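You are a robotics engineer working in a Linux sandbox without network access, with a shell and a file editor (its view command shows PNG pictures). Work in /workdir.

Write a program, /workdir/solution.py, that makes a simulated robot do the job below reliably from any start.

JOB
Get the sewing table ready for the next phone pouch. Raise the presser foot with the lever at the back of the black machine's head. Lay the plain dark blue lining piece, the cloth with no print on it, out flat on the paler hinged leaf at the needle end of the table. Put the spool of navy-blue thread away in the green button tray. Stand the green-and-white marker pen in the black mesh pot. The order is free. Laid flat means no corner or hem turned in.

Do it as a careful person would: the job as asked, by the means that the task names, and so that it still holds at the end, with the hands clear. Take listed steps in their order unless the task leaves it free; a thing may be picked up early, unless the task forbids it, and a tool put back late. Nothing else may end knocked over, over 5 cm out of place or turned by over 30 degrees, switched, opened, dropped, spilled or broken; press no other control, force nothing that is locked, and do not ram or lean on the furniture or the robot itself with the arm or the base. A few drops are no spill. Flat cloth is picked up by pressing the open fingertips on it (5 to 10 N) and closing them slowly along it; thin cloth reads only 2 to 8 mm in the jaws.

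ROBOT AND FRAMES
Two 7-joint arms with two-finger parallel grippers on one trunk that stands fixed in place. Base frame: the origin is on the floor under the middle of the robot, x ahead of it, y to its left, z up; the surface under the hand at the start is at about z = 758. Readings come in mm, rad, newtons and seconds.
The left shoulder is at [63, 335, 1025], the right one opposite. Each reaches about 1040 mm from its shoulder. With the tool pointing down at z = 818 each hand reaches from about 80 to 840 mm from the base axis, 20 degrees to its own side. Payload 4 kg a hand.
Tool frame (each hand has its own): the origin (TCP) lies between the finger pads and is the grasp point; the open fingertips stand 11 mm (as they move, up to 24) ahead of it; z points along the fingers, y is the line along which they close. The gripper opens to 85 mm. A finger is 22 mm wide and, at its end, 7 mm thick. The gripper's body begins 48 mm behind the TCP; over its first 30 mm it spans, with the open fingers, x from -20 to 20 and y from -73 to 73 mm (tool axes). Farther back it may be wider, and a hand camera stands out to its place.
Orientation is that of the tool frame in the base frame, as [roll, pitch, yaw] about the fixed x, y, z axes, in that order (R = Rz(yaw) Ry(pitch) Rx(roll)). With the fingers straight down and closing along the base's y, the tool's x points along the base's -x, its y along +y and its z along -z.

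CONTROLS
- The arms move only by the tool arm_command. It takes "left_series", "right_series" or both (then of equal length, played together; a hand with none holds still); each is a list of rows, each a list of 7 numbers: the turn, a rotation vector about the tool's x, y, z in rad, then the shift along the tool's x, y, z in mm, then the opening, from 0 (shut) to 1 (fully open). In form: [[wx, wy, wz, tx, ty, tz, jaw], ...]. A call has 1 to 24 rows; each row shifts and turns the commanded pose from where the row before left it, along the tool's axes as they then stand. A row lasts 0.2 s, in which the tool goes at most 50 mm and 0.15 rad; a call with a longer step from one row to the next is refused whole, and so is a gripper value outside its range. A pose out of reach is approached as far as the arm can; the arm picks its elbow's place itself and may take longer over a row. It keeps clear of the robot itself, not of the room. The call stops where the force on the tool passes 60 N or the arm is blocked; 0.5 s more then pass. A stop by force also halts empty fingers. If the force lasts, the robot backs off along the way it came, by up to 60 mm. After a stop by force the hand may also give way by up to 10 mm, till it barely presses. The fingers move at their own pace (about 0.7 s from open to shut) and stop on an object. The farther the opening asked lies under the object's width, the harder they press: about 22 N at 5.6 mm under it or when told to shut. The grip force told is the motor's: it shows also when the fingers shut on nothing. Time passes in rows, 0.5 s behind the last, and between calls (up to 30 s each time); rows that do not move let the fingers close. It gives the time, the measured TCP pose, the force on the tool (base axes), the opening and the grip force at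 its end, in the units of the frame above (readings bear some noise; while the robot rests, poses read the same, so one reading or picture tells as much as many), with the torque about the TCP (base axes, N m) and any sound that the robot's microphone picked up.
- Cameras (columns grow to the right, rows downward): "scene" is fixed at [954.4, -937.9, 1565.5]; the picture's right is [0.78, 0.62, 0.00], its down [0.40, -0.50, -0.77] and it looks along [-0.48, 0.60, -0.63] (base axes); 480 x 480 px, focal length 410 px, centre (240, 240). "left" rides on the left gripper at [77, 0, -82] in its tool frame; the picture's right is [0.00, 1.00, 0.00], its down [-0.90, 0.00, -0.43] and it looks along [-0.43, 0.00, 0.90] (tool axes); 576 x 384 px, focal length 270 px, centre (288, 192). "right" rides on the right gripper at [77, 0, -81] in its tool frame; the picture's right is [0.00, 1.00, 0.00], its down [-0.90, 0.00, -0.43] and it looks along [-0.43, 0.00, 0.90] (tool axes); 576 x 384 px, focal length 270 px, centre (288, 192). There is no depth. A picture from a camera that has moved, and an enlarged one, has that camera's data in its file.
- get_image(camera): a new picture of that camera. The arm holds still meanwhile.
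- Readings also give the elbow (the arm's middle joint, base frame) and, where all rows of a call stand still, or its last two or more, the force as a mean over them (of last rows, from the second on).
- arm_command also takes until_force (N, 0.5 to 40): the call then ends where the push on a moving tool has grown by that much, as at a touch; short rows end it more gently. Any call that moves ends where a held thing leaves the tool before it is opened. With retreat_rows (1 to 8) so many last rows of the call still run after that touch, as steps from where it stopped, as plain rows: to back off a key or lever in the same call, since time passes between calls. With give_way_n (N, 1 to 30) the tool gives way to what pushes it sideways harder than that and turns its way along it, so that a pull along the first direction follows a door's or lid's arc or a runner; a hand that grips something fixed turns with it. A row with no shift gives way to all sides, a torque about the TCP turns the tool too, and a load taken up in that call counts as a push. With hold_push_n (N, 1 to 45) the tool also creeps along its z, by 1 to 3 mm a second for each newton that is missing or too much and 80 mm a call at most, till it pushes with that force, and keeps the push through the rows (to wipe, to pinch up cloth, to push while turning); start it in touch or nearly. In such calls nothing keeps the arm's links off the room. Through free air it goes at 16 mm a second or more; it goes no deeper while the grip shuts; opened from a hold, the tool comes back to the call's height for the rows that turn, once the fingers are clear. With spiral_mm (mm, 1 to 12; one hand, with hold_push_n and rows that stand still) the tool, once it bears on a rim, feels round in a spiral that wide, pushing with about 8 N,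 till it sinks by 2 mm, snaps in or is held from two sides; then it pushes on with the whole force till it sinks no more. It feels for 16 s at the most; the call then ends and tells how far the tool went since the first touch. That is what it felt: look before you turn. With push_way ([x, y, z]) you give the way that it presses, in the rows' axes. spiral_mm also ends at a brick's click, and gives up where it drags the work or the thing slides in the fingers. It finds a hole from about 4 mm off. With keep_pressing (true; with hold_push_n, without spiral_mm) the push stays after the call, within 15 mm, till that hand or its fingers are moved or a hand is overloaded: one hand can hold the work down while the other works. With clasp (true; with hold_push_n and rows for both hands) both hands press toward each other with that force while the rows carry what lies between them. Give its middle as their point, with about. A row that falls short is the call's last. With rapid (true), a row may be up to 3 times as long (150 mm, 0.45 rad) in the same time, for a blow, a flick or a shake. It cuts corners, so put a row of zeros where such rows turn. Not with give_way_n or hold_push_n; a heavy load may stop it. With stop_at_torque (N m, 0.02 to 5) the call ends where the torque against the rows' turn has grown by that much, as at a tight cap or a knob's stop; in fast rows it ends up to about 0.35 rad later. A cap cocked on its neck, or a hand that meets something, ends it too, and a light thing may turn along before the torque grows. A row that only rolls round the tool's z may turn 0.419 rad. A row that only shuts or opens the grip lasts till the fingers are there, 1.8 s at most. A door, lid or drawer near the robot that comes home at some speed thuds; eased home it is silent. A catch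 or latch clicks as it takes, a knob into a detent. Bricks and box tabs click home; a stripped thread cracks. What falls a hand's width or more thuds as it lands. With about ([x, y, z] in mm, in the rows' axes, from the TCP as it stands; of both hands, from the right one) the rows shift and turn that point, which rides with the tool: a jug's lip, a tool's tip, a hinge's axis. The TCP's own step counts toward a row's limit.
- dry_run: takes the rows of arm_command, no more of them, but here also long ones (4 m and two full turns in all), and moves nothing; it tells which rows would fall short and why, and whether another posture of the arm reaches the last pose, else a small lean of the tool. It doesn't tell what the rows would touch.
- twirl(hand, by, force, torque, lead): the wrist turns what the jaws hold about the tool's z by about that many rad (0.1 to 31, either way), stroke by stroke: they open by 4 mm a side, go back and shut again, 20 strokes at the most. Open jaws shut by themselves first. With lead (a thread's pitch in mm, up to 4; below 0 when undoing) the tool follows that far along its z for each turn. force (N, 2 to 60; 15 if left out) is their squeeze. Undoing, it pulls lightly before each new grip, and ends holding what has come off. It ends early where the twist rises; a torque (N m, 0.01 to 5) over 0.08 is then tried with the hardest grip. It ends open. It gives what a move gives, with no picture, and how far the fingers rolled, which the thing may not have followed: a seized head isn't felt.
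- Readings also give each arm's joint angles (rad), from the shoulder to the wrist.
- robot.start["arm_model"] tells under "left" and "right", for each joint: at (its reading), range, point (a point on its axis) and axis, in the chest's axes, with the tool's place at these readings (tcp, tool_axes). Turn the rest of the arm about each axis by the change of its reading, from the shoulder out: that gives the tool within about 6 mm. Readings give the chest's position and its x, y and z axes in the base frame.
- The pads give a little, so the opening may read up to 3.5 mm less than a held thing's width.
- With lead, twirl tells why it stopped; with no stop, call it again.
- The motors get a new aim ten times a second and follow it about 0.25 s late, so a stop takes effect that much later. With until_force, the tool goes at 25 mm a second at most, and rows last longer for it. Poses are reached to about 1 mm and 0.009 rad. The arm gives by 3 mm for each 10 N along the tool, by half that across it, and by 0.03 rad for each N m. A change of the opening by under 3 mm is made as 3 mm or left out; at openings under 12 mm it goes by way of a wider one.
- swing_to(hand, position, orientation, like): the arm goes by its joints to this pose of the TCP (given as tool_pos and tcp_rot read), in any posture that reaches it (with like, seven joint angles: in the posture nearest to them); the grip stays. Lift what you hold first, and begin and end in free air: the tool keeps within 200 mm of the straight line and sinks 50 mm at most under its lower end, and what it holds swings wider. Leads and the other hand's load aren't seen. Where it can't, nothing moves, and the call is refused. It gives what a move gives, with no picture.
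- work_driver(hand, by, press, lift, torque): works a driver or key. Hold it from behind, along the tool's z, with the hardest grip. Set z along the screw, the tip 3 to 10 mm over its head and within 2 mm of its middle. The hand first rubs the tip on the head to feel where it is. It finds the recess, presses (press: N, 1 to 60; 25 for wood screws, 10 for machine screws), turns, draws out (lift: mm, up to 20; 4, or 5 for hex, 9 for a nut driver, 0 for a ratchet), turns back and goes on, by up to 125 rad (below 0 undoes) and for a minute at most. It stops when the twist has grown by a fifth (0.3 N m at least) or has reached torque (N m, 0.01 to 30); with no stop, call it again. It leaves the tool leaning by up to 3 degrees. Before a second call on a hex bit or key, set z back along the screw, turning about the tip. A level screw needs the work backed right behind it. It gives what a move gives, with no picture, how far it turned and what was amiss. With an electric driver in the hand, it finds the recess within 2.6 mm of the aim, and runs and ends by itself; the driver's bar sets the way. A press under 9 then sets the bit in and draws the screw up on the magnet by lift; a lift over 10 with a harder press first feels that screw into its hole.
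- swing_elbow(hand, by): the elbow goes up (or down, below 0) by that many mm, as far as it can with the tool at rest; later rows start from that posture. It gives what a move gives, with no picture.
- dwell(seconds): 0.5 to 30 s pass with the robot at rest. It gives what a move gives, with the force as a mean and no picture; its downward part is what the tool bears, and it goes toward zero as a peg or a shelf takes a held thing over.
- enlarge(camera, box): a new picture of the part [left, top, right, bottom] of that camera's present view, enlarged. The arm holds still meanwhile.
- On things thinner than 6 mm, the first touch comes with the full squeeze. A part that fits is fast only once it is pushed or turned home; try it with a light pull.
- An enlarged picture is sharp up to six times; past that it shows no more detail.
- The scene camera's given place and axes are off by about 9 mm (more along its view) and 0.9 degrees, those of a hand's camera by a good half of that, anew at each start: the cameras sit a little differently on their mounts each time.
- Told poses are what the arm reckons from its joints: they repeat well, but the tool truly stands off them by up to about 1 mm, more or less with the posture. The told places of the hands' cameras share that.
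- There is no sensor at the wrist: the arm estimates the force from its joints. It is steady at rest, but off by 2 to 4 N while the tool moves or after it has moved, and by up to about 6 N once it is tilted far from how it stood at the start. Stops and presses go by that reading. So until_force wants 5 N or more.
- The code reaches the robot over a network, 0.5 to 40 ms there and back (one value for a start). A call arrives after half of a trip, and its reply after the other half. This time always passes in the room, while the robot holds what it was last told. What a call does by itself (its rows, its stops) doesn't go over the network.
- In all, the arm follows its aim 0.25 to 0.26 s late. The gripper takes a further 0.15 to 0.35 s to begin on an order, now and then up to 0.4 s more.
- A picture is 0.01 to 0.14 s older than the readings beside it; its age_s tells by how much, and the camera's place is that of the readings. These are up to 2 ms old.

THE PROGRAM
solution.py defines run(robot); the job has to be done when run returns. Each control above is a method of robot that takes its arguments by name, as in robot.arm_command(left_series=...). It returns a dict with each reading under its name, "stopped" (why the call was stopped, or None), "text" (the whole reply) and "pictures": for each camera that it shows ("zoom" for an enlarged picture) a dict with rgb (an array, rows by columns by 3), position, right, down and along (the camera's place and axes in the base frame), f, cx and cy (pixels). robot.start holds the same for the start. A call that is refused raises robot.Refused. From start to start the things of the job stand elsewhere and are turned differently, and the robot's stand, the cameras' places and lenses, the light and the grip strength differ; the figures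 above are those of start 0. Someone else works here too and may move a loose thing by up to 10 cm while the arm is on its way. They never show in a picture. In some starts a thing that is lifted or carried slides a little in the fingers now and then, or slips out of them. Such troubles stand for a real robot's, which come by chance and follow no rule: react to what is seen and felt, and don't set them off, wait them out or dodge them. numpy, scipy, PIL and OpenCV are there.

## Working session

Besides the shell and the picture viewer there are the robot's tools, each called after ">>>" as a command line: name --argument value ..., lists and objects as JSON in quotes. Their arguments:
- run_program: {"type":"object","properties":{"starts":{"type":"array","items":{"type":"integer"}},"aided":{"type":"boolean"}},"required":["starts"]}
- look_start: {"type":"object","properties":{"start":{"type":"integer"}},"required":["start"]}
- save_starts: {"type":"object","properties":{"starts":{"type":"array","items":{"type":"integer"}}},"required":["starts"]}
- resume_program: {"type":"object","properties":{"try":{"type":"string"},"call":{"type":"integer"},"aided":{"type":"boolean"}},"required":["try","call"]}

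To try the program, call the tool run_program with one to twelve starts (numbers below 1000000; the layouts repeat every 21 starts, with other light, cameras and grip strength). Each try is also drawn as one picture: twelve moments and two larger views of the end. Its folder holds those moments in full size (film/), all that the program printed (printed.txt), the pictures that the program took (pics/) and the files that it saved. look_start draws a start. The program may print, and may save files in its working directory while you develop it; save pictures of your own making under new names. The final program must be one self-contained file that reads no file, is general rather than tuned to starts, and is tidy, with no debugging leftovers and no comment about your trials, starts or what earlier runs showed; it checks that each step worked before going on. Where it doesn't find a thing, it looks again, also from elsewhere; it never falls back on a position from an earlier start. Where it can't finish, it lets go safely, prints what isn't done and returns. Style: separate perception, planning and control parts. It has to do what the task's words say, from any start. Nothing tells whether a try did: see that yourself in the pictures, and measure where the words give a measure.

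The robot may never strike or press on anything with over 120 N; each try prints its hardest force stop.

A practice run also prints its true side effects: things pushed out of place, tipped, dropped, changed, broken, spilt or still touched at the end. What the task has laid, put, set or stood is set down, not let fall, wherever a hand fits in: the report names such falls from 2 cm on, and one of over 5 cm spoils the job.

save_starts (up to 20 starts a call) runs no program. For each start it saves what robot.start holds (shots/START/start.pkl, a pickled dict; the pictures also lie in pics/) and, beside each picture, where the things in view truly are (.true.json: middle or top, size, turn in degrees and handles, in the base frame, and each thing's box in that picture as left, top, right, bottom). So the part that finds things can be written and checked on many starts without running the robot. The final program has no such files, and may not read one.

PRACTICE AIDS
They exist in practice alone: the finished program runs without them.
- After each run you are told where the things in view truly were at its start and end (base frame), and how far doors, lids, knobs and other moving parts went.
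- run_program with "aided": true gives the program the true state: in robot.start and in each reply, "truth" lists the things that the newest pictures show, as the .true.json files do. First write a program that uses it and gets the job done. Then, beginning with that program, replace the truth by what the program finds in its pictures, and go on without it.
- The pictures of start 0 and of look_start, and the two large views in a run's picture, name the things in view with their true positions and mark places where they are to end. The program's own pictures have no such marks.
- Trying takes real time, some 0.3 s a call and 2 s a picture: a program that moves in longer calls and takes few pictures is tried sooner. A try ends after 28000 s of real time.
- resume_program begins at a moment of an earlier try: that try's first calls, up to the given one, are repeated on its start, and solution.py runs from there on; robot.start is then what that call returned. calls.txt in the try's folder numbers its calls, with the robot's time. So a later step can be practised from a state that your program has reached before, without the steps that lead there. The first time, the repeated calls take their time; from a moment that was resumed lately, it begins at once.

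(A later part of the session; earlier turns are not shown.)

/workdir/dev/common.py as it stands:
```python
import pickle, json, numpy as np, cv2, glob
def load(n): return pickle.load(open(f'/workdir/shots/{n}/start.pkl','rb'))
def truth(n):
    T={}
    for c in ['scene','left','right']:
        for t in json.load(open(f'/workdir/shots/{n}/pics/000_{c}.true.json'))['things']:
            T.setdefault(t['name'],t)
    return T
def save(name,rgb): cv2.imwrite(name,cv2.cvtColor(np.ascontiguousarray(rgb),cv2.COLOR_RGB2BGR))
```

View /workdir/dev/h_left.png

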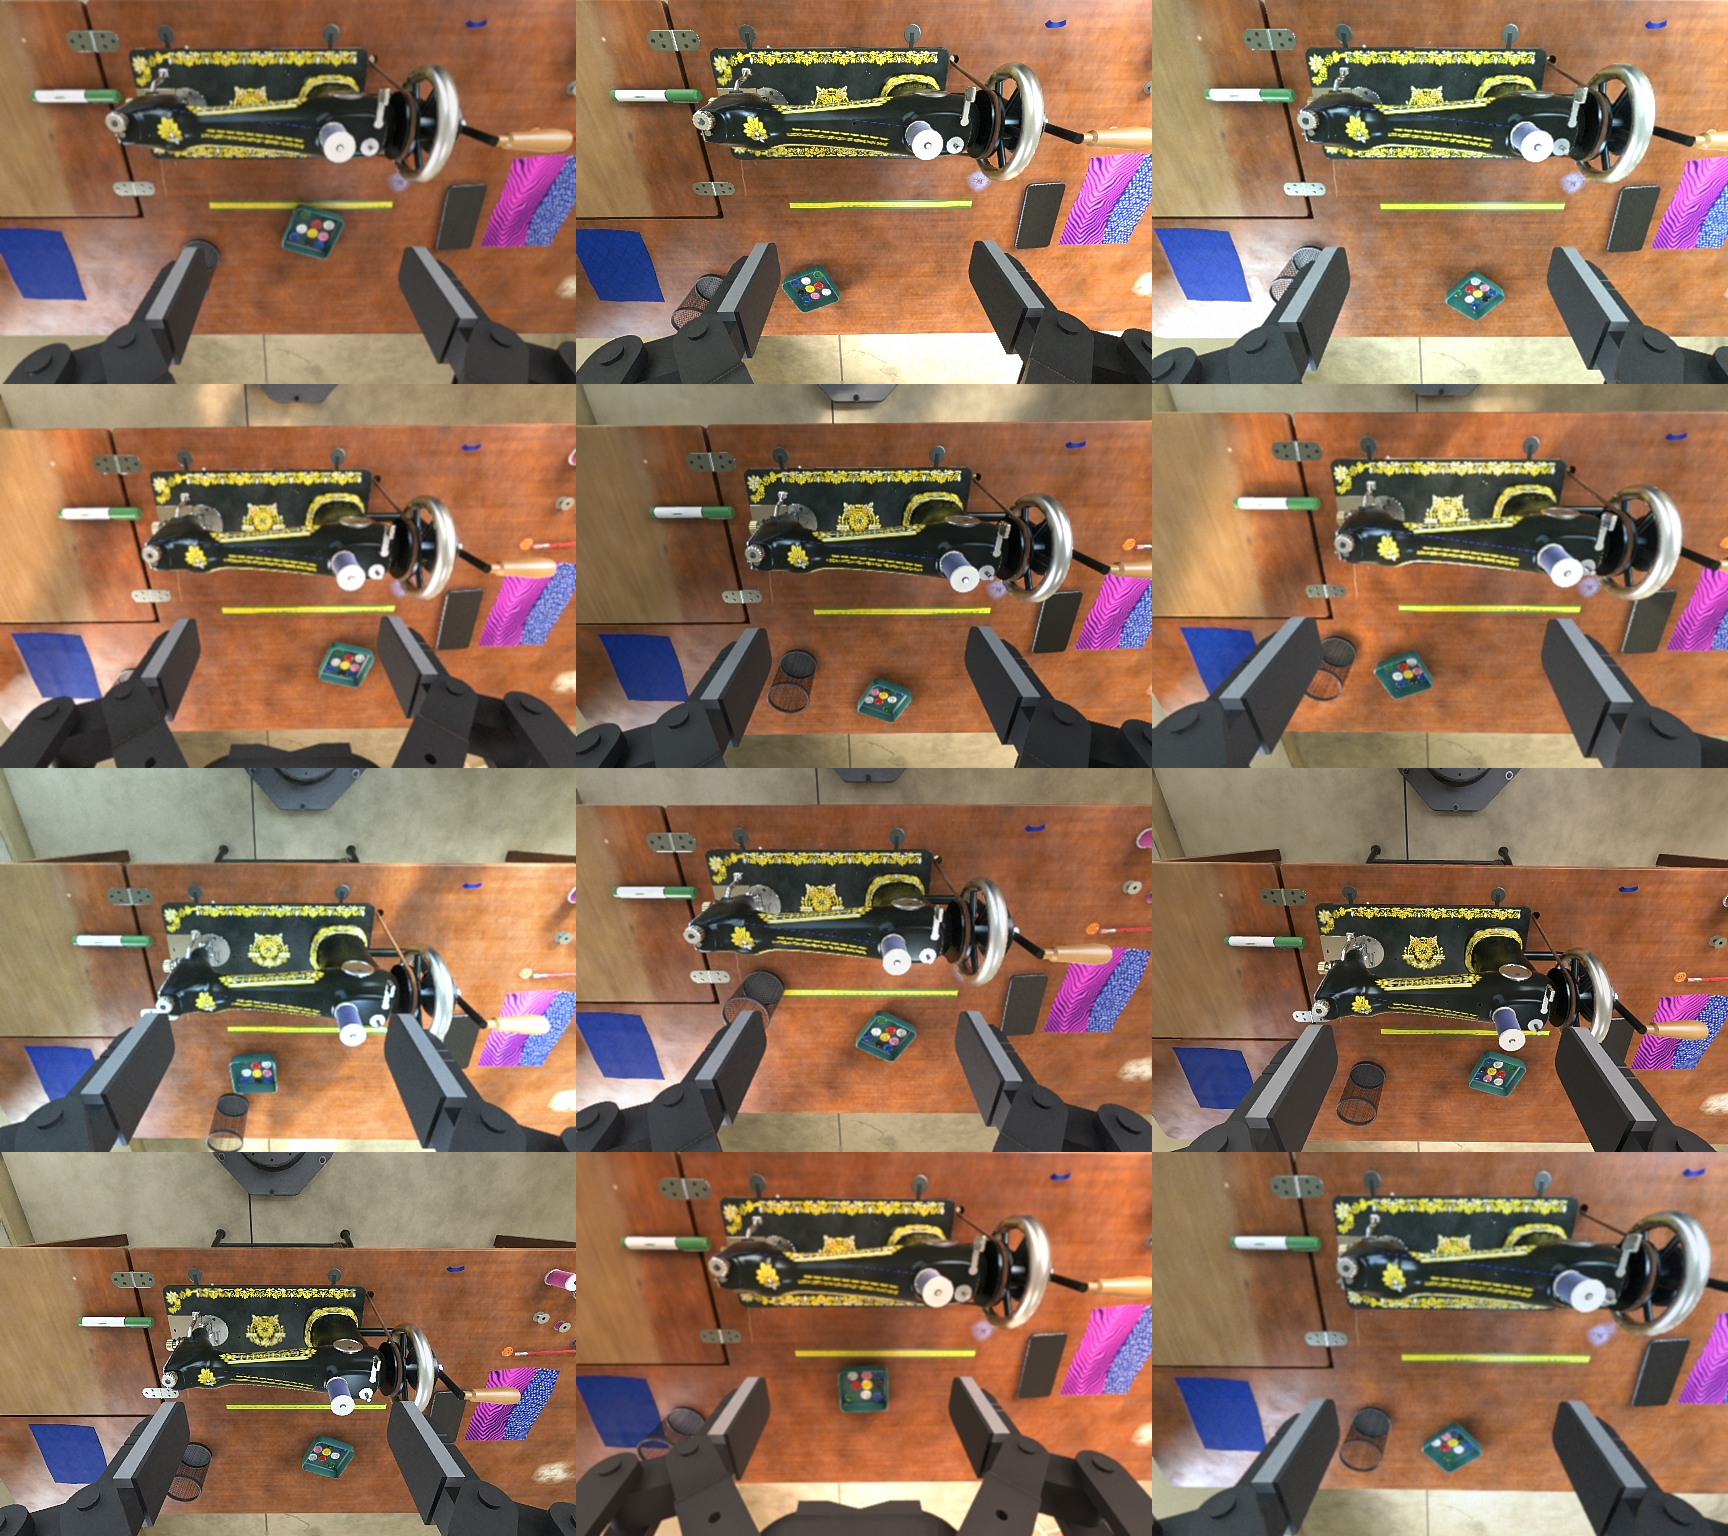

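View /workdir/dev/h_right.png

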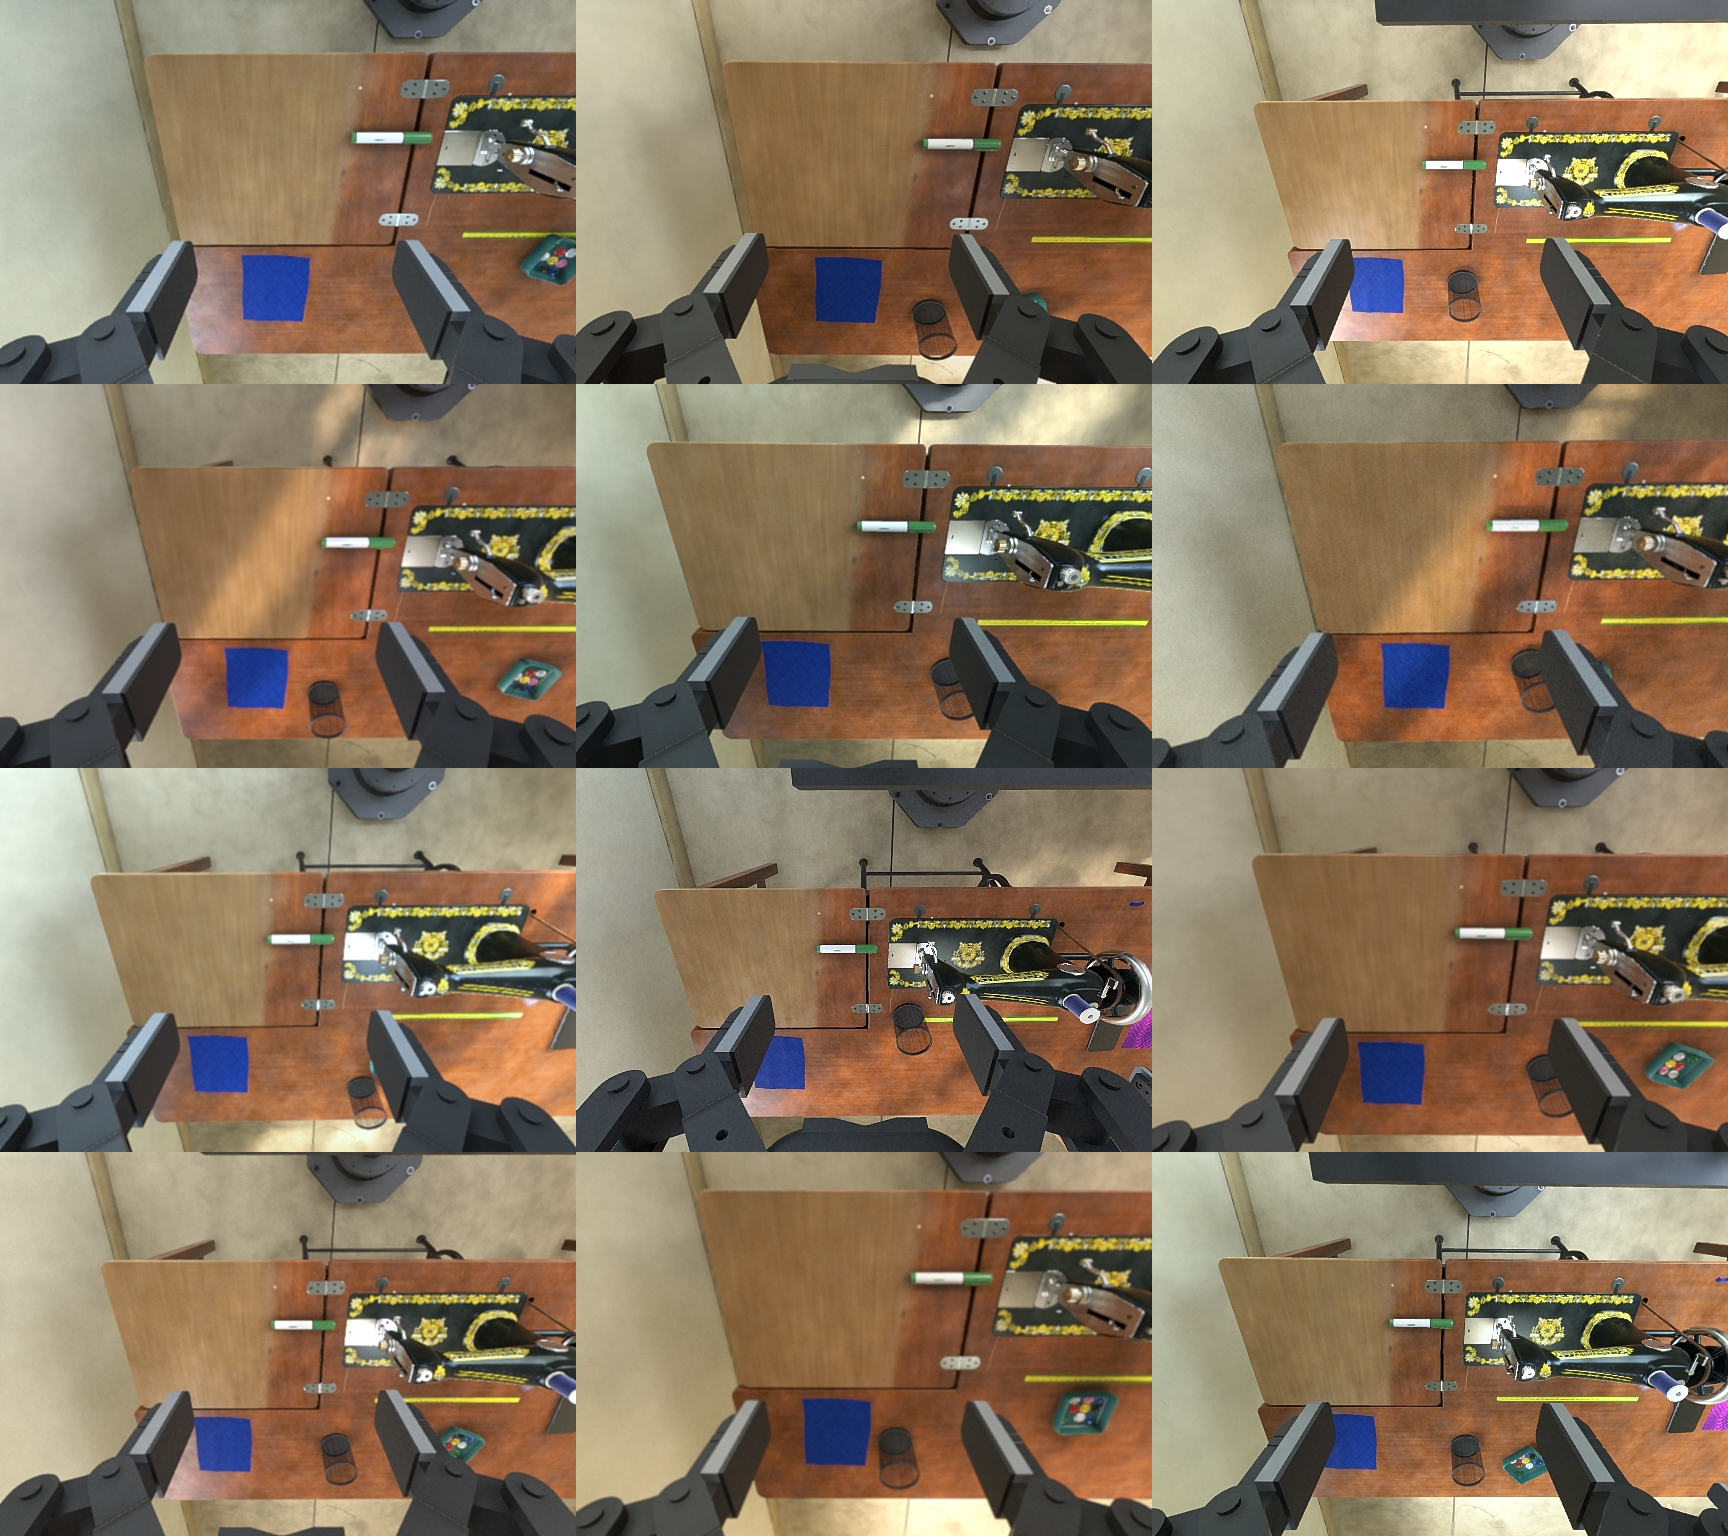

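```bash
cd /workdir/dev; cat > kin.py <<'E'
import numpy as np
from scipy.spatial.transform import Rotation as Rot
class Kin:
    def __init__(s,start,hand):
        m=start['arm_model'][hand]
        C=np.array(start['chest axes']).T; c=np.array(start['chest position'])
        s.at=np.array(m['at']); s.rng=np.array(m['range'])
        s.pt=np.array(m['point'])@C.T+c; s.ax=np.array(m['axis'])@C.T
        s.ax/=np.linalg.norm(s.ax,axis=1)[:,None]
        s.tcp=C@np.array(m['tcp'])+c; s.R=C@np.array(m['tool_axes']).T
    def fk(s,q):
        R=np.eye(3); t=np.zeros(3); P=[];A=[]
        for p,a,d in zip(s.pt,s.ax,q-s.at):
            P.append(R@p+t);A.append(R@a)
            Q=Rot.from_rotvec(a*d).as_matrix()
            t=t+R@(p-Q@p); R=R@Q
        return R@s.tcp+t,R@s.R,np.array(P),np.array(A)
    def ik(s,p,R,q,n=150):
        q=np.array(q,float)
        for i in range(n):
            t,Q,P,A=s.fk(q)
            e=np.r_[(p-t)/300,Rot.from_matrix(R@Q.T).as_rotvec()]
            if np.linalg.norm(e)<1e-4: break
            J=np.vstack([np.cross(A,t-P).T/300,A.T])
            dq=J.T@np.linalg.solve(J@J.T+0.003*np.eye(6),e)
            dq*=min(1,0.3/np.abs(dq).max())
            q=np.clip(q+dq,s.rng[:,0]+.03,s.rng[:,1]-.03)
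        return q,np.linalg.norm(e[:3])*300,np.linalg.norm(e[3:])
E
python3 -c "
from common import *
from kin import *
np.set_printoptions(precision=3,suppress=True,linewidth=200)
for n in range(24):
    s=load(n)
    o=[]
    for h in ['left','right']:
        R=Rot.from_euler('xyz',s[h+'_tcp_rot']).as_matrix(); p=np.array(s[h+'_tool_pos']); c=s['pictures'][h]
        o+= [R.T@(c['position']-p),R.T@c['along']]
    print(n,*o,np.array(s['left_joint angles']),np.array(s['right_joint angles']),np.array(s['right_tcp_rot']))
s=load(0);k=Kin(s,'right');print(np.linalg.norm(np.diff(np.vstack([k.pt,k.tcp]),axis=0),axis=1))
"
```

```text
0 [ 76.8    -0.687 -80.6  ] [-0.431 -0.001  0.902] [ 77.1     0.156 -80.3  ] [-0.43  -0.002  0.903] [ 0.538  0.482 -0.22   0.92   0.103  1.747  2.428] [ 0.075  0.127  0.637  1.428 -0.075  1.613 -2.585] [-3.142  0.    -3.14 ]
1 [ 77.238   0.045 -80.955] [-0.43  -0.002  0.903] [ 76.961   0.222 -80.346] [-0.431 -0.002  0.902] [ 0.641  0.501 -0.058  0.878  0.03   1.763  2.454] [ 0.     0.11   0.55   1.44  -0.056  1.609 -2.595] [ 3.142 -0.002  3.141]
2 [ 76.861  -0.598 -80.747] [-0.431  0.001  0.902] [ 76.9     0.036 -80.2  ] [-0.431  0.002  0.902] [ 0.616  0.571 -0.234  0.777  0.129  1.806  2.36 ] [ 1.381 -0.353  0.883  1.41   0.29   1.946  2.721] [ 3.142  0.    -3.142]
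3 [ 76.3     0.303 -80.9  ] [-0.43  -0.002  0.903] [ 77.101  -0.249 -80.6  ] [-0.429 -0.001  0.903] [ 0.698  0.632 -0.169  0.658  0.105  1.857  2.335] [ 0.183  0.175  0.859  1.326 -0.133  1.7   -2.491] [ 3.14  0.   -3.14]
4 [ 75.761   0.129 -80.449] [-0.431 -0.002  0.902] [ 77.04   -0.313 -80.054] [-0.431  0.     0.902] [ 0.51   0.504 -0.309  0.897  0.15   1.761  2.388] [ 2.112 -0.564  1.398  1.426  0.569  1.784  2.531] [-3.142  0.002  3.141]
5 [ 79.142   0.927 -79.16 ] [-0.429 -0.     0.903] [ 76.9     0.113 -80.5  ] [-0.431 -0.001  0.903] [ 0.723  0.525  0.073  0.834 -0.038  1.782  2.475] [ 0.695  0.305  1.328  1.389 -0.297  1.672 -2.55 ] [ 3.142  0.    -3.141]
6 [ 76.1     0.398 -81.   ] [-0.43   0.001  0.903] [ 76.94   -0.29  -80.754] [-0.43   0.     0.903] [ 0.881  0.457 -0.012  0.949  0.005  1.737  2.25 ] [ 1.19   0.262  1.909  1.367 -0.26   1.854 -2.482] [-3.142  0.002 -3.138]
7 [ 75.961  -0.693 -80.448] [-0.43  -0.     0.903] [ 77.061  -0.096 -79.946] [-0.429 -0.001  0.903] [ 0.693  0.559 -0.042  0.782  0.021  1.801  2.419] [ 1.773 -0.49   0.927  1.365  0.433  2.046  2.443] [ 3.14  -0.002 -3.138]
8 [ 77.8    -0.275 -80.8  ] [-0.432  0.002  0.902] [ 76.7    -0.011 -80.3  ] [-0.431  0.002  0.902] [ 0.899  0.461  0.016  0.941 -0.007  1.738  2.255] [ 0.12   0.103  0.572  1.449 -0.056  1.607 -2.695] [ 3.142  0.    -3.14 ]
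9 [ 76.241  -0.554 -80.752] [-0.43   0.001  0.903] [ 77.301   0.005 -80.2  ] [-0.432  0.001  0.902] [ 0.651  0.26  -0.105  1.166  0.028  1.716  2.389] [ 1.911 -0.466  1.065  1.386  0.438  1.958  2.424] [ 3.14   0.    -3.138]
10 [ 79.5   -0.38 -79.9 ] [-0.431  0.002  0.902] [ 77.      0.251 -80.4  ] [-0.432  0.001  0.902] [ 0.641  0.541 -0.122  0.817  0.065  1.787  2.409] [ 0.354  0.175  0.904  1.408 -0.138  1.625 -2.604] [ 3.14  0.   -3.14]
11 [ 77.238   0.695 -80.556] [-0.431  0.     0.903] [ 76.401  -0.326 -80.3  ] [-0.431  0.     0.903] [ 0.595  0.548 -0.229  0.812  0.122  1.789  2.375] [ 1.375 -0.199  0.738  1.372  0.141  1.915  2.543] [-3.141  0.    -3.14 ]
12 [ 76.459   0.14  -80.63 ] [-0.43   0.001  0.903] [ 77.1    -0.279 -80.8  ] [-0.43   0.001  0.903] [ 0.901  0.459  0.019  0.942 -0.007  1.737  2.257] [ 0.188  0.105  0.634  1.45  -0.061  1.607 -2.702] [-3.141  0.    -3.142]
13 [ 76.562   0.316 -81.048] [-0.432 -0.002  0.902] [ 76.7    -0.045 -80.9  ] [-0.43  -0.001  0.903] [ 0.841  0.414  0.077  0.75  -0.037  1.976  2.354] [ 1.401 -0.271  0.997  1.545  0.229  1.742  2.759] [-3.142  0.    -3.14 ]
14 [ 76.6    -0.721 -80.7  ] [-0.43  -0.001  0.903] [ 77.4    -0.099 -80.2  ] [-0.43   0.     0.903] [ 0.895  0.473 -0.009  0.922  0.005  1.745  2.239] [-0.192  0.073  0.396  1.471 -0.03   1.602 -2.553] [-3.142  0.    -3.142]
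15 [ 76.262   0.288 -80.948] [-0.43   0.     0.903] [ 77.1    -0.279 -80.7  ] [-0.43   0.     0.903] [ 0.742  0.579  0.037  0.742 -0.021  1.82   2.424] [ 0.007 -0.016  0.312  1.293  0.005  1.862 -2.836] [3.142 0.    3.141]
16 [ 76.599   0.47  -81.   ] [-0.431 -0.001  0.902] [ 76.999  -0.17  -81.1  ] [-0.432 -0.001  0.902] [ 0.714  0.51   0.079  0.864 -0.04   1.77   2.487] [ 2.053 -0.56   1.367  1.449  0.56   1.782  2.548] [3.14  0.    3.139]
17 [ 76.86    0.855 -80.546] [-0.432 -0.     0.902] [ 76.901  -0.31  -80.3  ] [-0.431  0.     0.902] [ 0.688  0.621 -0.175  0.679  0.105  1.847  2.339] [-0.208  0.031  0.25   1.513 -0.009  1.599 -2.683] [ 3.142  0.    -3.14 ]
18 [ 77.9    -0.787 -80.3  ] [-0.43   0.001  0.903] [ 76.9     0.507 -80.4  ] [-0.43   0.001  0.903] [ 0.955  0.496  0.178  0.7   -0.091  1.951  2.309] [ 1.808 -0.449  1.016  1.374  0.414  1.983  2.475] [-3.141  0.     3.141]
19 [ 77.7    -0.024 -80.4  ] [-0.43  -0.001  0.903] [ 76.6     0.289 -80.   ] [-0.43  -0.001  0.903] [ 0.641  0.539 -0.122  0.819  0.065  1.787  2.409] [ 0.873  0.354  1.494  1.41  -0.356  1.695 -2.571] [ 3.142  0.    -3.14 ]
20 [ 76.201  -0.246 -80.7  ] [-0.431  0.001  0.902] [ 76.978  -0.148 -80.709] [-0.43   0.001  0.903] [ 0.661  0.564 -0.119  0.777  0.066  1.803  2.393] [-0.588 -0.059 -0.15   1.379 -0.012  1.82  -2.705] [ 3.14   0.004 -3.14 ]
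21 [ 77.399   0.671 -80.5  ] [-0.431 -0.001  0.902] [ 76.8     0.055 -80.7  ] [-0.431 -0.001  0.902] [ 0.665  0.567 -0.119  0.771  0.066  1.806  2.391] [ 0.014  0.037  0.19   1.415 -0.007  1.689 -2.967] [-3.142  0.    -3.14 ]
22 [ 76.4    -0.131 -80.5  ] [-0.43   0.     0.903] [ 76.94   -0.025 -80.354] [-0.429  0.001  0.903] [ 0.562  0.508 -0.22   0.878  0.108  1.765  2.407] [ 0.52   0.187  1.052  1.419 -0.162  1.628 -2.627] [-3.141  0.002 -3.14 ]
23 [ 76.7     0.679 -80.6  ] [-0.43  -0.001  0.903] [ 76.6    -0.197 -80.5  ] [-0.429 -0.     0.903] [ 0.684  0.588 -0.117  0.731  0.066  1.824  2.377] [ 1.316 -0.346  0.852  1.421  0.278  1.943  2.751] [-3.14   0.     3.142]
[128.514 210.483 210.463 208.542 105.877 167.4   142.1  ]
```

```bash
cd /workdir/dev; cat > lib0.py <<'E'
import pickle, math
import numpy as np, cv2
from scipy.spatial.transform import Rotation as Rot
np.set_printoptions(precision=3,suppress=True,linewidth=200)
DOWN=np.array([[-1.,0,0],[0,1,0],[0,0,-1]])
def Rz(d): return Rot.from_euler('z',d,degrees=True).as_matrix()
def Ry(d): return Rot.from_euler('y',d,degrees=True).as_matrix()
def Rx(d): return Rot.from_euler('x',d,degrees=True).as_matrix()
def ori(head,tilt,roll=0):
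    "fingers lean by tilt toward heading; roll about tool z"
    return Rz(head)@Ry(-tilt)@DOWN@Rz(roll)
class Arm:
    def __init__(s,robot,hand):
        s.r=robot;s.h=hand;s.last=robot.start;s.jaw=min(1,s.last[hand+'_width']/85)
    @property
    def p(s): return np.array(s.last[s.h+'_tool_pos'],float)
    @property
    def R(s): return Rot.from_euler('xyz',s.last[s.h+'_tcp_rot']).as_matrix()
    @property
    def F(s): return np.array(s.last[s.h+'_wrist_force'])
    @property
    def w(s): return s.last[s.h+'_width']
    @property
    def q(s): return np.array(s.last[s.h+'_joint angles'])
    def show(s,tag=''):
        print(tag,s.h,'t',s.last['clock'],'p',s.p,'z',s.R[:,2],'F',s.F,'w',s.w,'g',s.last[s.h+'_finger_force'],'q',s.q,'stop',s.last['stopped'],flush=True)
    def rows(s,way,step=40,turn=0.13):
        p,R=s.p,s.R;out=[]
        for P,Q in way:
            P=np.array(P,float);Q=R if Q is None else Q
            rv=Rot.from_matrix(R.T@Q).as_rotvec()
            n=max(1,int(math.ceil(max(np.linalg.norm(P-p)/step,np.linalg.norm(rv)/turn))))
            d=(P-p)/n;dR=Rot.from_rotvec(rv/n).as_matrix()
            for i in range(n):
                out.append([*map(float,rv/n),*map(float,R.T@d),s.jaw]);R=R@dR
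            p=P
        return out
    def send(s,rows,**k):
        for i in range(0,len(rows),24):
            s.last=s.r.arm_command(**{s.h+'_series':rows[i:i+24]},**k)
            if s.last['stopped']: break
        return s.last
    def go(s,P,Q=None,step=40,turn=0.13,**k): return s.send(s.rows([(P,Q)],step,turn),**k)
    def path(s,way,step=40,turn=0.13,**k): return s.send(s.rows(way,step,turn),**k)
    def grip(s,mm,n=1,**k):
        a=s.jaw;s.jaw=float(np.clip(mm/85,0,1))
        return s.send([[0,0,0,0,0,0,a+(s.jaw-a)*(i+1)/n] for i in range(n)],**k)
    def swing(s,P,Q,like=None):
        k={} if like is None else {'like':[float(x) for x in like]}
        s.last=s.r.swing_to(hand=s.h,position=[float(x) for x in P],orientation=[float(x) for x in Rot.from_matrix(Q).as_euler('xyz')],**k)
    def pic(s):
        s.last=s.r.get_image(camera=s.h);return s.last['pictures'][s.h]
def tr(reply):
    return {t['name']:t for t in reply['truth']}
E
cat > e1.py <<'E'
def run(robot):
    L,R=Arm(robot,'left'),Arm(robot,'right')
    print(type(robot.start['truth']),str(robot.start['truth'])[:600])
    r=R.go([380,-330,1050],DOWN);R.show();print(r['text']);print(r.keys(),r['pictures'].keys())
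    r=robot.get_image(camera='right');print(r['text'])
    R.go([400,-330,950],ori(90,30,-90));R.show();R.pic()
    R.go([385,-260,850],ori(90,55,-90));R.show();R.pic()
    robot.enlarge(camera='right',box=[190,90,390,290])
    R.go([385,-330,950],ori(90,30,-90));R.show()
    R.go([350,-330,1000],DOWN);R.show()
    L.go([460,120,1150],DOWN);L.show()
    R.go([330,-147,930],ori(0,25));R.show();R.pic()
    R.go([345,-147,870],ori(0,30));R.show();R.pic()
    robot.enlarge(camera='right',box=[190,90,390,290])
    robot.get_image(camera='scene')
    R.go([330,-147,1000],ori(0,25));R.show()
    R.go([400,-450,1100],DOWN);R.show()
    L.go([440,68,1060],DOWN);L.show();L.pic()
    L.go([400,68,1020],ori(0,30));L.show();L.pic()
    robot.enlarge(camera='left',box=[190,90,390,290])
    L.go([400,68,1100],DOWN);L.go([680,68,1100],DOWN);L.go([680,68,900],DOWN);L.show();L.pic()
    R.go([740,-168,960],DOWN);R.show();R.pic()
    R.go([740,-520,900],DOWN);R.show();R.pic()
E
cat lib0.py e1.py > ../solution.py
```

```text
(no output)
```

>>> run_program --starts '[0]' --aided true

```text
start 0: the program crashed; ended at 9 s after 5 calls; force stops 0; side effects: none; picture: runs/003_start0/film.png
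truly, at the start (base frame, mm): presser foot lever middle [399.0, -147.0, 839.0], turned to -0.0 degrees (shut 0.0, open 80.0); quilted lining piece middle [788.0, -528.0, 759.0], its own corners [[884.0, -609.0, 758.0], [892.0, -461.0, 758.0], [694.0, -450.0, 759.0], [687.0, -598.0, 759.0]], 100% lying open; table leaf top top [480.0, -550.0, 758.0], turned 90.0 degrees; navy thread spool middle [450.0, 68.0, 968.0], turned 90.0 degrees; button tray middle [689.0, 69.0, 771.0], turned 161.0 degrees; marker pen middle [430.0, -320.0, 767.0], turned 90.0 degrees; pen pot middle [755.0, -168.0, 807.0], turned -149.0 degrees; winder spindle middle [462.0, 108.0, 950.0], turned to 0.0 degrees (shut 0.0, open 360.0); bobbin winder lever middle [419.0, 112.0, 954.0], turned to 0.0 degrees (shut 0.0, open 50.0); foot pressure screw middle [433.0, -146.0, 956.0], turned to 0.0 degrees (shut -180.0, open 180.0); hand wheel middle [450.0, 169.0, 903.0], turned to -0.0 degrees (shut 0.0, open 360.0); hand crank middle [450.0, 248.0, 956.0], turned to -0.0 degrees (shut 0.0, open 360.0); thread take-up lever middle [450.0, -163.0, 920.0], slid to -0.0 (shut -35.0, open 12.0); needle bar middle [446.0, -149.0, 865.0], slid to 7.7 (shut -3.0, open 29.0); thread tension dial middle [431.0, -172.0, 861.0], turned to 0.0 degrees (shut -120.0, open 120.0); presser foot middle [434.0, -150.0, 816.0], slid to -0.0 (shut 0.0, open 10.0)
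truly, at the end (base frame, mm): presser foot lever middle [399.0, -147.0, 839.0], turned to -0.0 degrees (shut 0.0, open 80.0); quilted lining piece middle [788.0, -528.0, 759.0], its own corners [[884.0, -609.0, 758.0], [892.0, -461.0, 758.0], [694.0, -450.0, 759.0], [687.0, -598.0, 759.0]], 100% lying open; table leaf top top [480.0, -550.0, 758.0], turned 90.0 degrees; navy thread spool middle [450.0, 68.0, 968.0], turned 90.0 degrees; button tray middle [689.0, 69.0, 771.0], turned 161.0 degrees; marker pen middle [430.0, -320.0, 767.0], turned 90.0 degrees; pen pot middle [755.0, -168.0, 807.0], turned -149.0 degrees; thread take-up lever middle [450.0, -163.0, 920.0], slid to -0.0 (shut -35.0, open 12.0); thread tension dial middle [431.0, -172.0, 861.0], turned to 0.0 degrees (shut -120.0, open 120.0); foot pressure screw middle [433.0, -146.0, 956.0], turned to 0.0 degrees (shut -180.0, open 180.0); needle bar middle [446.0, -149.0, 865.0], slid to 7.7 (shut -3.0, open 29.0); winder spindle middle [462.0, 108.0, 950.0], turned to 0.0 degrees (shut 0.0, open 360.0); bobbin winder lever middle [419.0, 112.0, 954.0], turned to 0.0 degrees (shut 0.0, open 50.0); presser foot middle [434.0, -150.0, 816.0], slid to -0.0 (shut 0.0, open 10.0); slide plate middle [450.0, -194.0, 759.0], slid to 0.0 (shut 0.0, open 52.0); table leaf middle [479.0, -501.0, 749.0], turned to -0.0 degrees (shut 0.0, open 119.0)
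truly, parts that move: presser foot lever turns from 0 (shut) to 80 (open) degrees: -0 at the start, -0 to -0 on the way, -0 at the end; winder spindle turns from 0 (shut) to 360 (open) degrees: 0 at the start, 0 to 0 on the way, 0 at the end; bobbin winder lever turns from 0 (shut) to 50 (open) degrees: 0 at the start, 0 to 0 on the way, 0 at the end; foot pressure screw turns from -180 (shut) to 180 (open) degrees: 0 at the start, 0 to 0 on the way, 0 at the end; hand wheel turns from 0 (shut) to 360 (open) degrees: -0 at the start, -0 to -0 on the way, -0 at the end; hand crank turns from 0 (shut) to 360 (open) degrees: -0 at the start, -0 to -0 on the way, -0 at the end; thread take-up lever slides from -35 (shut) to 12 (open) mm: -0 at the start, -0 to -0 on the way, -0 at the end; needle bar slides from -3 (shut) to 29 (open) mm: 7.7 at the start, 7.7 to 7.7 on the way, 7.7 at the end
.0, 758.0], [694.0, -450.0, 759.0], [687.0, -598.0, 759.0]], 'lies_open': 1.0}, {'name': 'table leaf top', 'top': [480.0, -550.0, 758.0],
 right t 3.2 p [ 379.2 -330.3 1049.9] z [-0.  0. -1.] F [ 1.9 -1.7  0.7] w 85.2 g 0.0 q [ 1.147  0.035  1.21   1.833 -0.033  1.297 -3.067] stop None
clock: 3.2
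left_tool_pos: [458.9, 28.0, 1144.6]
left_tcp_rot: [3.142, 0.0, -3.141]
left_wrist_force: [-0.1, 0.1, -0.3]
left_moment: [0.06, -0.02, 0.02]
left_width: 85.2
left_finger_force: 0.1
left_joint angles: [0.536, 0.482, -0.22, 0.92, 0.103, 1.747, 2.428]
left_elbow: [229.7, 236.0, 1397.9]
right_tool_pos: [379.2, -330.3, 1049.9]
right_tcp_rot: [-3.142, 0.0, -3.14]
right_wrist_force: [1.9, -1.7, 0.7]
right_moment: [0.32, 0.17, 0.11]
right_width: 85.2
right_finger_force: 0.0
right_joint angles: [1.147, 0.035, 1.21, 1.833, -0.033, 1.297, -3.067]
right_elbow: [77.0, -315.1, 1445.0]
right joints allow a turn about the tool's z of: [1.222, -6.109]
chest position: [-0.0, 0.1, 1024.7]
chest axes: [[1.0, 0.0, 0.0], [0.0, 1.0, 0.0], [0.0, 0.0, 1.0]]
dict_keys(['stopped', 'text', 'clock', 'left_tool_pos', 'left_tcp_rot', 'left_wrist_force', 'left_moment', 'left_width', 'left_finger_force', 'left_joint angles', 'left_elbow', 'right_tool_pos', 'right_tcp_rot', 'right_wrist_force', 'right_moment', 'right_width', 'right_finger_force', 'right_joint angles', 'right_elbow', "right joints allow a turn about the tool's z of", 'chest position', 'chest axes', 'truth', 'pictures']) dict_keys([])
taken
 right t 9.2 p [ 400.9 -330.6  949.8] z [ 0.003  0.5   -0.866] F [-0.1 -0.9  4. ] w 85.2 g 0.0 q [ 1.878 -1.279  1.213  1.979  0.798  1.381 -0.813] stop None
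Traceback (most recent call last):
  File "solution.py", line 61, in run
    R.go([385,-260,850],ori(90,55,-90));R.show();R.pic()
    ~~~~^^^^^^^^^^^^^^^^^^^^^^^^^^^^^^^
  File "solution.py", line 43, in go
    def go(s,P,Q=None,step=40,turn=0.13,**k): return s.send(s.rows([(P,Q)],step,turn),**k)
                                                            ~~~~~~^^^^^^^^^^^^^^^^^^^
  File "solution.py", line 28, in rows
    p,R=s.p,s.R;out=[]
        ^^^
  File "solution.py", line 16, in p
    def p(s): return np.array(s.last[s.h+'_tool_pos'],float)
                              ~~~~~~^^^^^^^^^^^^^^^^^
KeyError: 'right_tool_pos'
```

```bash
cd /workdir/dev; sed -i "s/s.last=s.r.get_image(camera=s.h);return s.last\['pictures'\]\[s.h\]/s.seen=s.r.get_image(camera=s.h);return s.seen['pictures'][s.h]/" lib0.py; cat lib0.py e1.py > ../solution.py; ls ../runs/003_start0 ../runs/003_start0/*/; cat ../runs/003_start0/calls.txt
```

```text
../runs/003_start0:
calls.txt
film
film.png
pics
printed.txt
solution.py

../runs/003_start0/film/:
00_0s.png
01_0s.png
02_0s.png
03_8s.png
04_8s.png
05_8s.png
06_8s.png
07_8s.png
08_8s.png
09_9s.png
10_9s.png
11_9s.png

../runs/003_start0/pics/:
000_left.json
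000_left.png
000_right.json
000_right.png
000_scene.json
000_scene.png
002_right.json
002_right.png
006_right.json
006_right.png
1 3.2 s arm_command
2 3.2 s get_image
3 8.5 s arm_command
4 9.2 s arm_command
5 9.2 s get_image
```

>>> run_program --starts '[0]' --aided true

```text
start 0: the program ran to its end; ended at 40 s after 33 calls; force stops 0; side effects: none; picture: runs/004_start0/film.png
truly, at the start (base frame, mm): presser foot lever middle [399.0, -147.0, 839.0], turned to -0.0 degrees (shut 0.0, open 80.0); quilted lining piece middle [788.0, -528.0, 759.0], its own corners [[884.0, -609.0, 758.0], [892.0, -461.0, 758.0], [694.0, -450.0, 759.0], [687.0, -598.0, 759.0]], 100% lying open; table leaf top top [480.0, -550.0, 758.0], turned 90.0 degrees; navy thread spool middle [450.0, 68.0, 968.0], turned 90.0 degrees; button tray middle [689.0, 69.0, 771.0], turned 161.0 degrees; marker pen middle [430.0, -320.0, 767.0], turned 90.0 degrees; pen pot middle [755.0, -168.0, 807.0], turned -149.0 degrees; winder spindle middle [462.0, 108.0, 950.0], turned to 0.0 degrees (shut 0.0, open 360.0); bobbin winder lever middle [419.0, 112.0, 954.0], turned to 0.0 degrees (shut 0.0, open 50.0); foot pressure screw middle [433.0, -146.0, 956.0], turned to 0.0 degrees (shut -180.0, open 180.0); hand wheel middle [450.0, 169.0, 903.0], turned to -0.0 degrees (shut 0.0, open 360.0); hand crank middle [450.0, 248.0, 956.0], turned to -0.0 degrees (shut 0.0, open 360.0); thread take-up lever middle [450.0, -163.0, 920.0], slid to -0.0 (shut -35.0, open 12.0); needle bar middle [446.0, -149.0, 865.0], slid to 7.7 (shut -3.0, open 29.0); thread tension dial middle [431.0, -172.0, 861.0], turned to 0.0 degrees (shut -120.0, open 120.0); presser foot middle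 [434.0, -150.0, 816.0], slid to -0.0 (shut 0.0, open 10.0)
truly, at the end (base frame, mm): quilted lining piece middle [788.0, -528.0, 759.0], its own corners [[884.0, -609.0, 758.0], [892.0, -461.0, 758.0], [694.0, -450.0, 759.0], [687.0, -598.0, 759.0]], 100% lying open; table leaf top top [480.0, -550.0, 758.0], turned 90.0 degrees; navy thread spool middle [450.0, 68.0, 968.0], turned 90.0 degrees; button tray middle [689.0, 69.0, 771.0], turned 161.0 degrees; marker pen middle [430.0, -320.0, 767.0], turned 90.0 degrees; pen pot middle [755.0, -168.0, 807.0], turned -149.0 degrees; button middle [676.0, 79.0, 764.0], turned -19.0 degrees; button middle [697.0, 71.0, 764.0], turned -56.0 degrees; button middle [686.0, 49.0, 764.0], turned 55.0 degrees; button middle [652.0, 55.0, 764.0], turned 92.0 degrees; button middle [678.0, 104.0, 764.0], turned -130.0 degrees; button middle [705.0, 94.0, 764.0], turned -167.0 degrees; button middle [721.0, 64.0, 764.0], turned -93.0 degrees; button middle [707.0, 35.0, 764.0], turned 18.0 degrees; button middle [729.0, 87.0, 764.0], turned 156.0 degrees; winder spindle middle [462.0, 108.0, 950.0], turned to 0.0 degrees (shut 0.0, open 360.0)
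truly, parts that move: presser foot lever turns from 0 (shut) to 80 (open) degrees: -0 at the start, -0 to -0 on the way, -0 at the end; winder spindle turns from 0 (shut) to 360 (open) degrees: 0 at the start, 0 to 0 on the way, 0 at the end; bobbin winder lever turns from 0 (shut) to 50 (open) degrees: 0 at the start, 0 to 0 on the way, 0 at the end; foot pressure screw turns from -180 (shut) to 180 (open) degrees: 0 at the start, 0 to 0 on the way, 0 at the end; hand wheel turns from 0 (shut) to 360 (open) degrees: -0 at the start, -0 to -0 on the way, -0 at the end; hand crank turns from 0 (shut) to 360 (open) degrees: -0 at the start, -0 to -0 on the way, -0 at the end; thread take-up lever slides from -35 (shut) to 12 (open) mm: -0 at the start, -0 to -0 on the way, -0 at the end; needle bar slides from -3 (shut) to 29 (open) mm: 7.7 at the start, 7.7 to 7.7 on the way, 7.7 at the end
angles', 'left_elbow', 'right_tool_pos', 'right_tcp_rot', 'right_wrist_force', 'right_moment', 'right_width', 'right_finger_force', 'right_joint angles', 'right_elbow', "right joints allow a turn about the tool's z of", 'chest position', 'chest axes', 'truth', 'pictures']) dict_keys([])
taken
 right t 9.2 p [ 400.9 -330.6  949.8] z [ 0.003  0.5   -0.866] F [-0.1 -0.9  4. ] w 85.2 g 0.0 q [ 1.878 -1.279  1.213  1.979  0.798  1.381 -0.813] stop None
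 right t 10.5 p [ 384.4 -259.7  850.3] z [-0.005  0.824 -0.567] F [-0.4 -2.1  4.2] w 85.2 g 0.0 q [ 1.815 -1.777  1.414  2.136  0.96   1.133 -0.702] stop None
 right t 11.8 p [ 384.5 -328.5  950.5] z [ 0.004  0.49  -0.872] F [-0.5  0.4  0.3] w 85.2 g 0.1 q [ 1.855 -1.274  1.185  2.028  0.792  1.377 -0.848] stop None
 right t 18.7 p [ 351.3 -331.7  998.1] z [ 0.009  0.009 -1.   ] F [0.2 0.2 0.9] w 85.2 g 0.0 q [ 0.668 -0.003  0.696  2.028 -0.009  1.108 -3.065] stop None
 left t 19.8 p [ 459.9  119.9 1150. ] z [ 0.002 -0.004 -1.   ] F [0.5 0.6 0.7] w 85.2 g 0.1 q [ 0.342  0.347 -0.22   1.108  0.072  1.689  2.601] stop None
 right t 20.7 p [ 352.6 -329.8  996.9] z [ 0.015  0.015 -1.   ] F [0.7 0.  1.8] w 85.2 g 0.0 q [ 0.67  -0.005  0.696  2.033 -0.014  1.098 -3.056] stop None
 right t 21.9 p [ 351.1 -319.8  990.6] z [ 0.04   0.036 -0.999] F [ 1.4 -0.6  2.4] w 85.2 g 0.2 q [ 0.679 -0.023  0.681  2.072 -0.024  1.047 -3.074] stop None
 right t 22.7 p [ 351.2 -319.9  990.6] z [ 0.04   0.036 -0.999] F [ 1.4 -0.5  2.3] w 85.2 g 0.0 q [ 0.679 -0.023  0.681  2.072 -0.024  1.047 -3.074] stop None
 right t 24.2 p [ 399.9 -449.8 1100. ] z [ 0.003  0.002 -1.   ] F [ 0.1  0.9 -0.6] w 85.2 g 0.2 q [ 0.407  0.129  0.874  1.587 -0.103  1.47  -2.667] stop None
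 left t 25.3 p [ 439.6   68.3 1060.1] z [-0.002  0.004 -1.   ] F [0.8 0.9 1.8] w 85.2 g 0.0 q [ 0.436  0.384 -0.253  1.347  0.096  1.426  2.456] stop None
 left t 26.8 p [ 399.9   68.2 1019.8] z [ 0.499  0.    -0.866] F [ 1.2  1.6 -0.7] w 85.2 g 0.0 q [ 0.799  0.12  -0.169  1.969  0.616  0.838  1.808] stop None
 left t 32.4 p [679.8  68.  900.1] z [ 0.    -0.001 -1.   ] F [-1.3  0.4  1.9] w 85.2 g 0.1 q [ 0.375  1.03  -0.082  0.646  0.07   1.466  2.714] stop None
 right t 36.7 p [ 712.9 -190.1  969.7] z [ 0.     0.001 -1.   ] F [ 0.1 -0.8  1.5] w 85.2 g 0.1 q [ 0.461  1.173  1.552  0.511 -1.353  1.906 -3.058] stop None
 right t 39.8 p [ 741.8 -518.4  902.3] z [ 0.001  0.001 -1.   ] F [ 1.  -0.7 -0.4] w 85.2 g 0.2 q [-0.15   1.279  1.44   0.243 -1.372  1.82  -2.744] stop None
```

```bash
cd /workdir/dev; cat > mont.py <<'E'
import sys,glob,cv2,numpy as np,os
def mont(files,out,cols=3,W=576,H=384):
    ims=[]
    for f in files:
        im=cv2.imread(f);s=min(W/im.shape[1],H/im.shape[0]);im=cv2.resize(im,None,fx=s,fy=s,interpolation=cv2.INTER_AREA if s<1 else cv2.INTER_CUBIC)
        c=np.zeros((H,W,3),np.uint8);c[:im.shape[0],:im.shape[1]]=im[:H,:W]
        cv2.putText(c,'/'.join(f.split('/')[-3::2]),(4,16),0,0.5,(0,255,255),1);ims.append(c)
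    while len(ims)%cols: ims.append(np.zeros((H,W,3),np.uint8))
    cv2.imwrite(out,np.vstack([np.hstack(ims[i:i+cols]) for i in range(0,len(ims),cols)]))
if __name__=='__main__':
    a=sys.argv[1:];cols=3
    if a[0].startswith('-c'): cols=int(a.pop(0)[2:])
    mont(a,'/workdir/dev/m.png',cols)
E
ls ../runs/004_start0/pics/*.png; python3 mont.py $(ls ../runs/004_start0/pics/*.png | tail -n +5); cat ../runs/004_start0/calls.txt
```

```text
../runs/004_start0/pics/000_left.png
../runs/004_start0/pics/000_right.png
../runs/004_start0/pics/000_scene.png
../runs/004_start0/pics/002_right.png
../runs/004_start0/pics/006_right.png
../runs/004_start0/pics/008_right.png
../runs/004_start0/pics/009_zoom.png
../runs/004_start0/pics/016_right.png
../runs/004_start0/pics/018_right.png
../runs/004_start0/pics/019_zoom.png
../runs/004_start0/pics/020_scene.png
../runs/004_start0/pics/024_left.png
../runs/004_start0/pics/026_left.png
../runs/004_start0/pics/027_zoom.png
../runs/004_start0/pics/032_left.png
../runs/004_start0/pics/035_right.png
../runs/004_start0/pics/037_right.png
1 3.2 s arm_command
2 3.2 s get_image
3 8.5 s arm_command
4 9.2 s arm_command
5 9.2 s get_image
6 10.5 s arm_command
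7 10.5 s get_image
8 10.5 s enlarge
9 11.8 s arm_command
10 17.2 s arm_command
11 18.7 s arm_command
12 19.8 s arm_command
13 20.7 s arm_command
14 20.7 s get_image
15 21.9 s arm_command
16 21.9 s get_image
17 21.9 s enlarge
18 22.0 s get_image
19 22.7 s arm_command
20 24.2 s arm_command
21 25.3 s arm_command
22 25.3 s get_image
23 26.8 s arm_command
24 26.8 s get_image
25 26.9 s enlarge
26 28.4 s arm_command
27 30.6 s arm_command
28 32.4 s arm_command
29 32.4 s get_image
30 36.7 s arm_command
31 36.7 s get_image
32 39.8 s arm_command
33 39.8 s get_image
```

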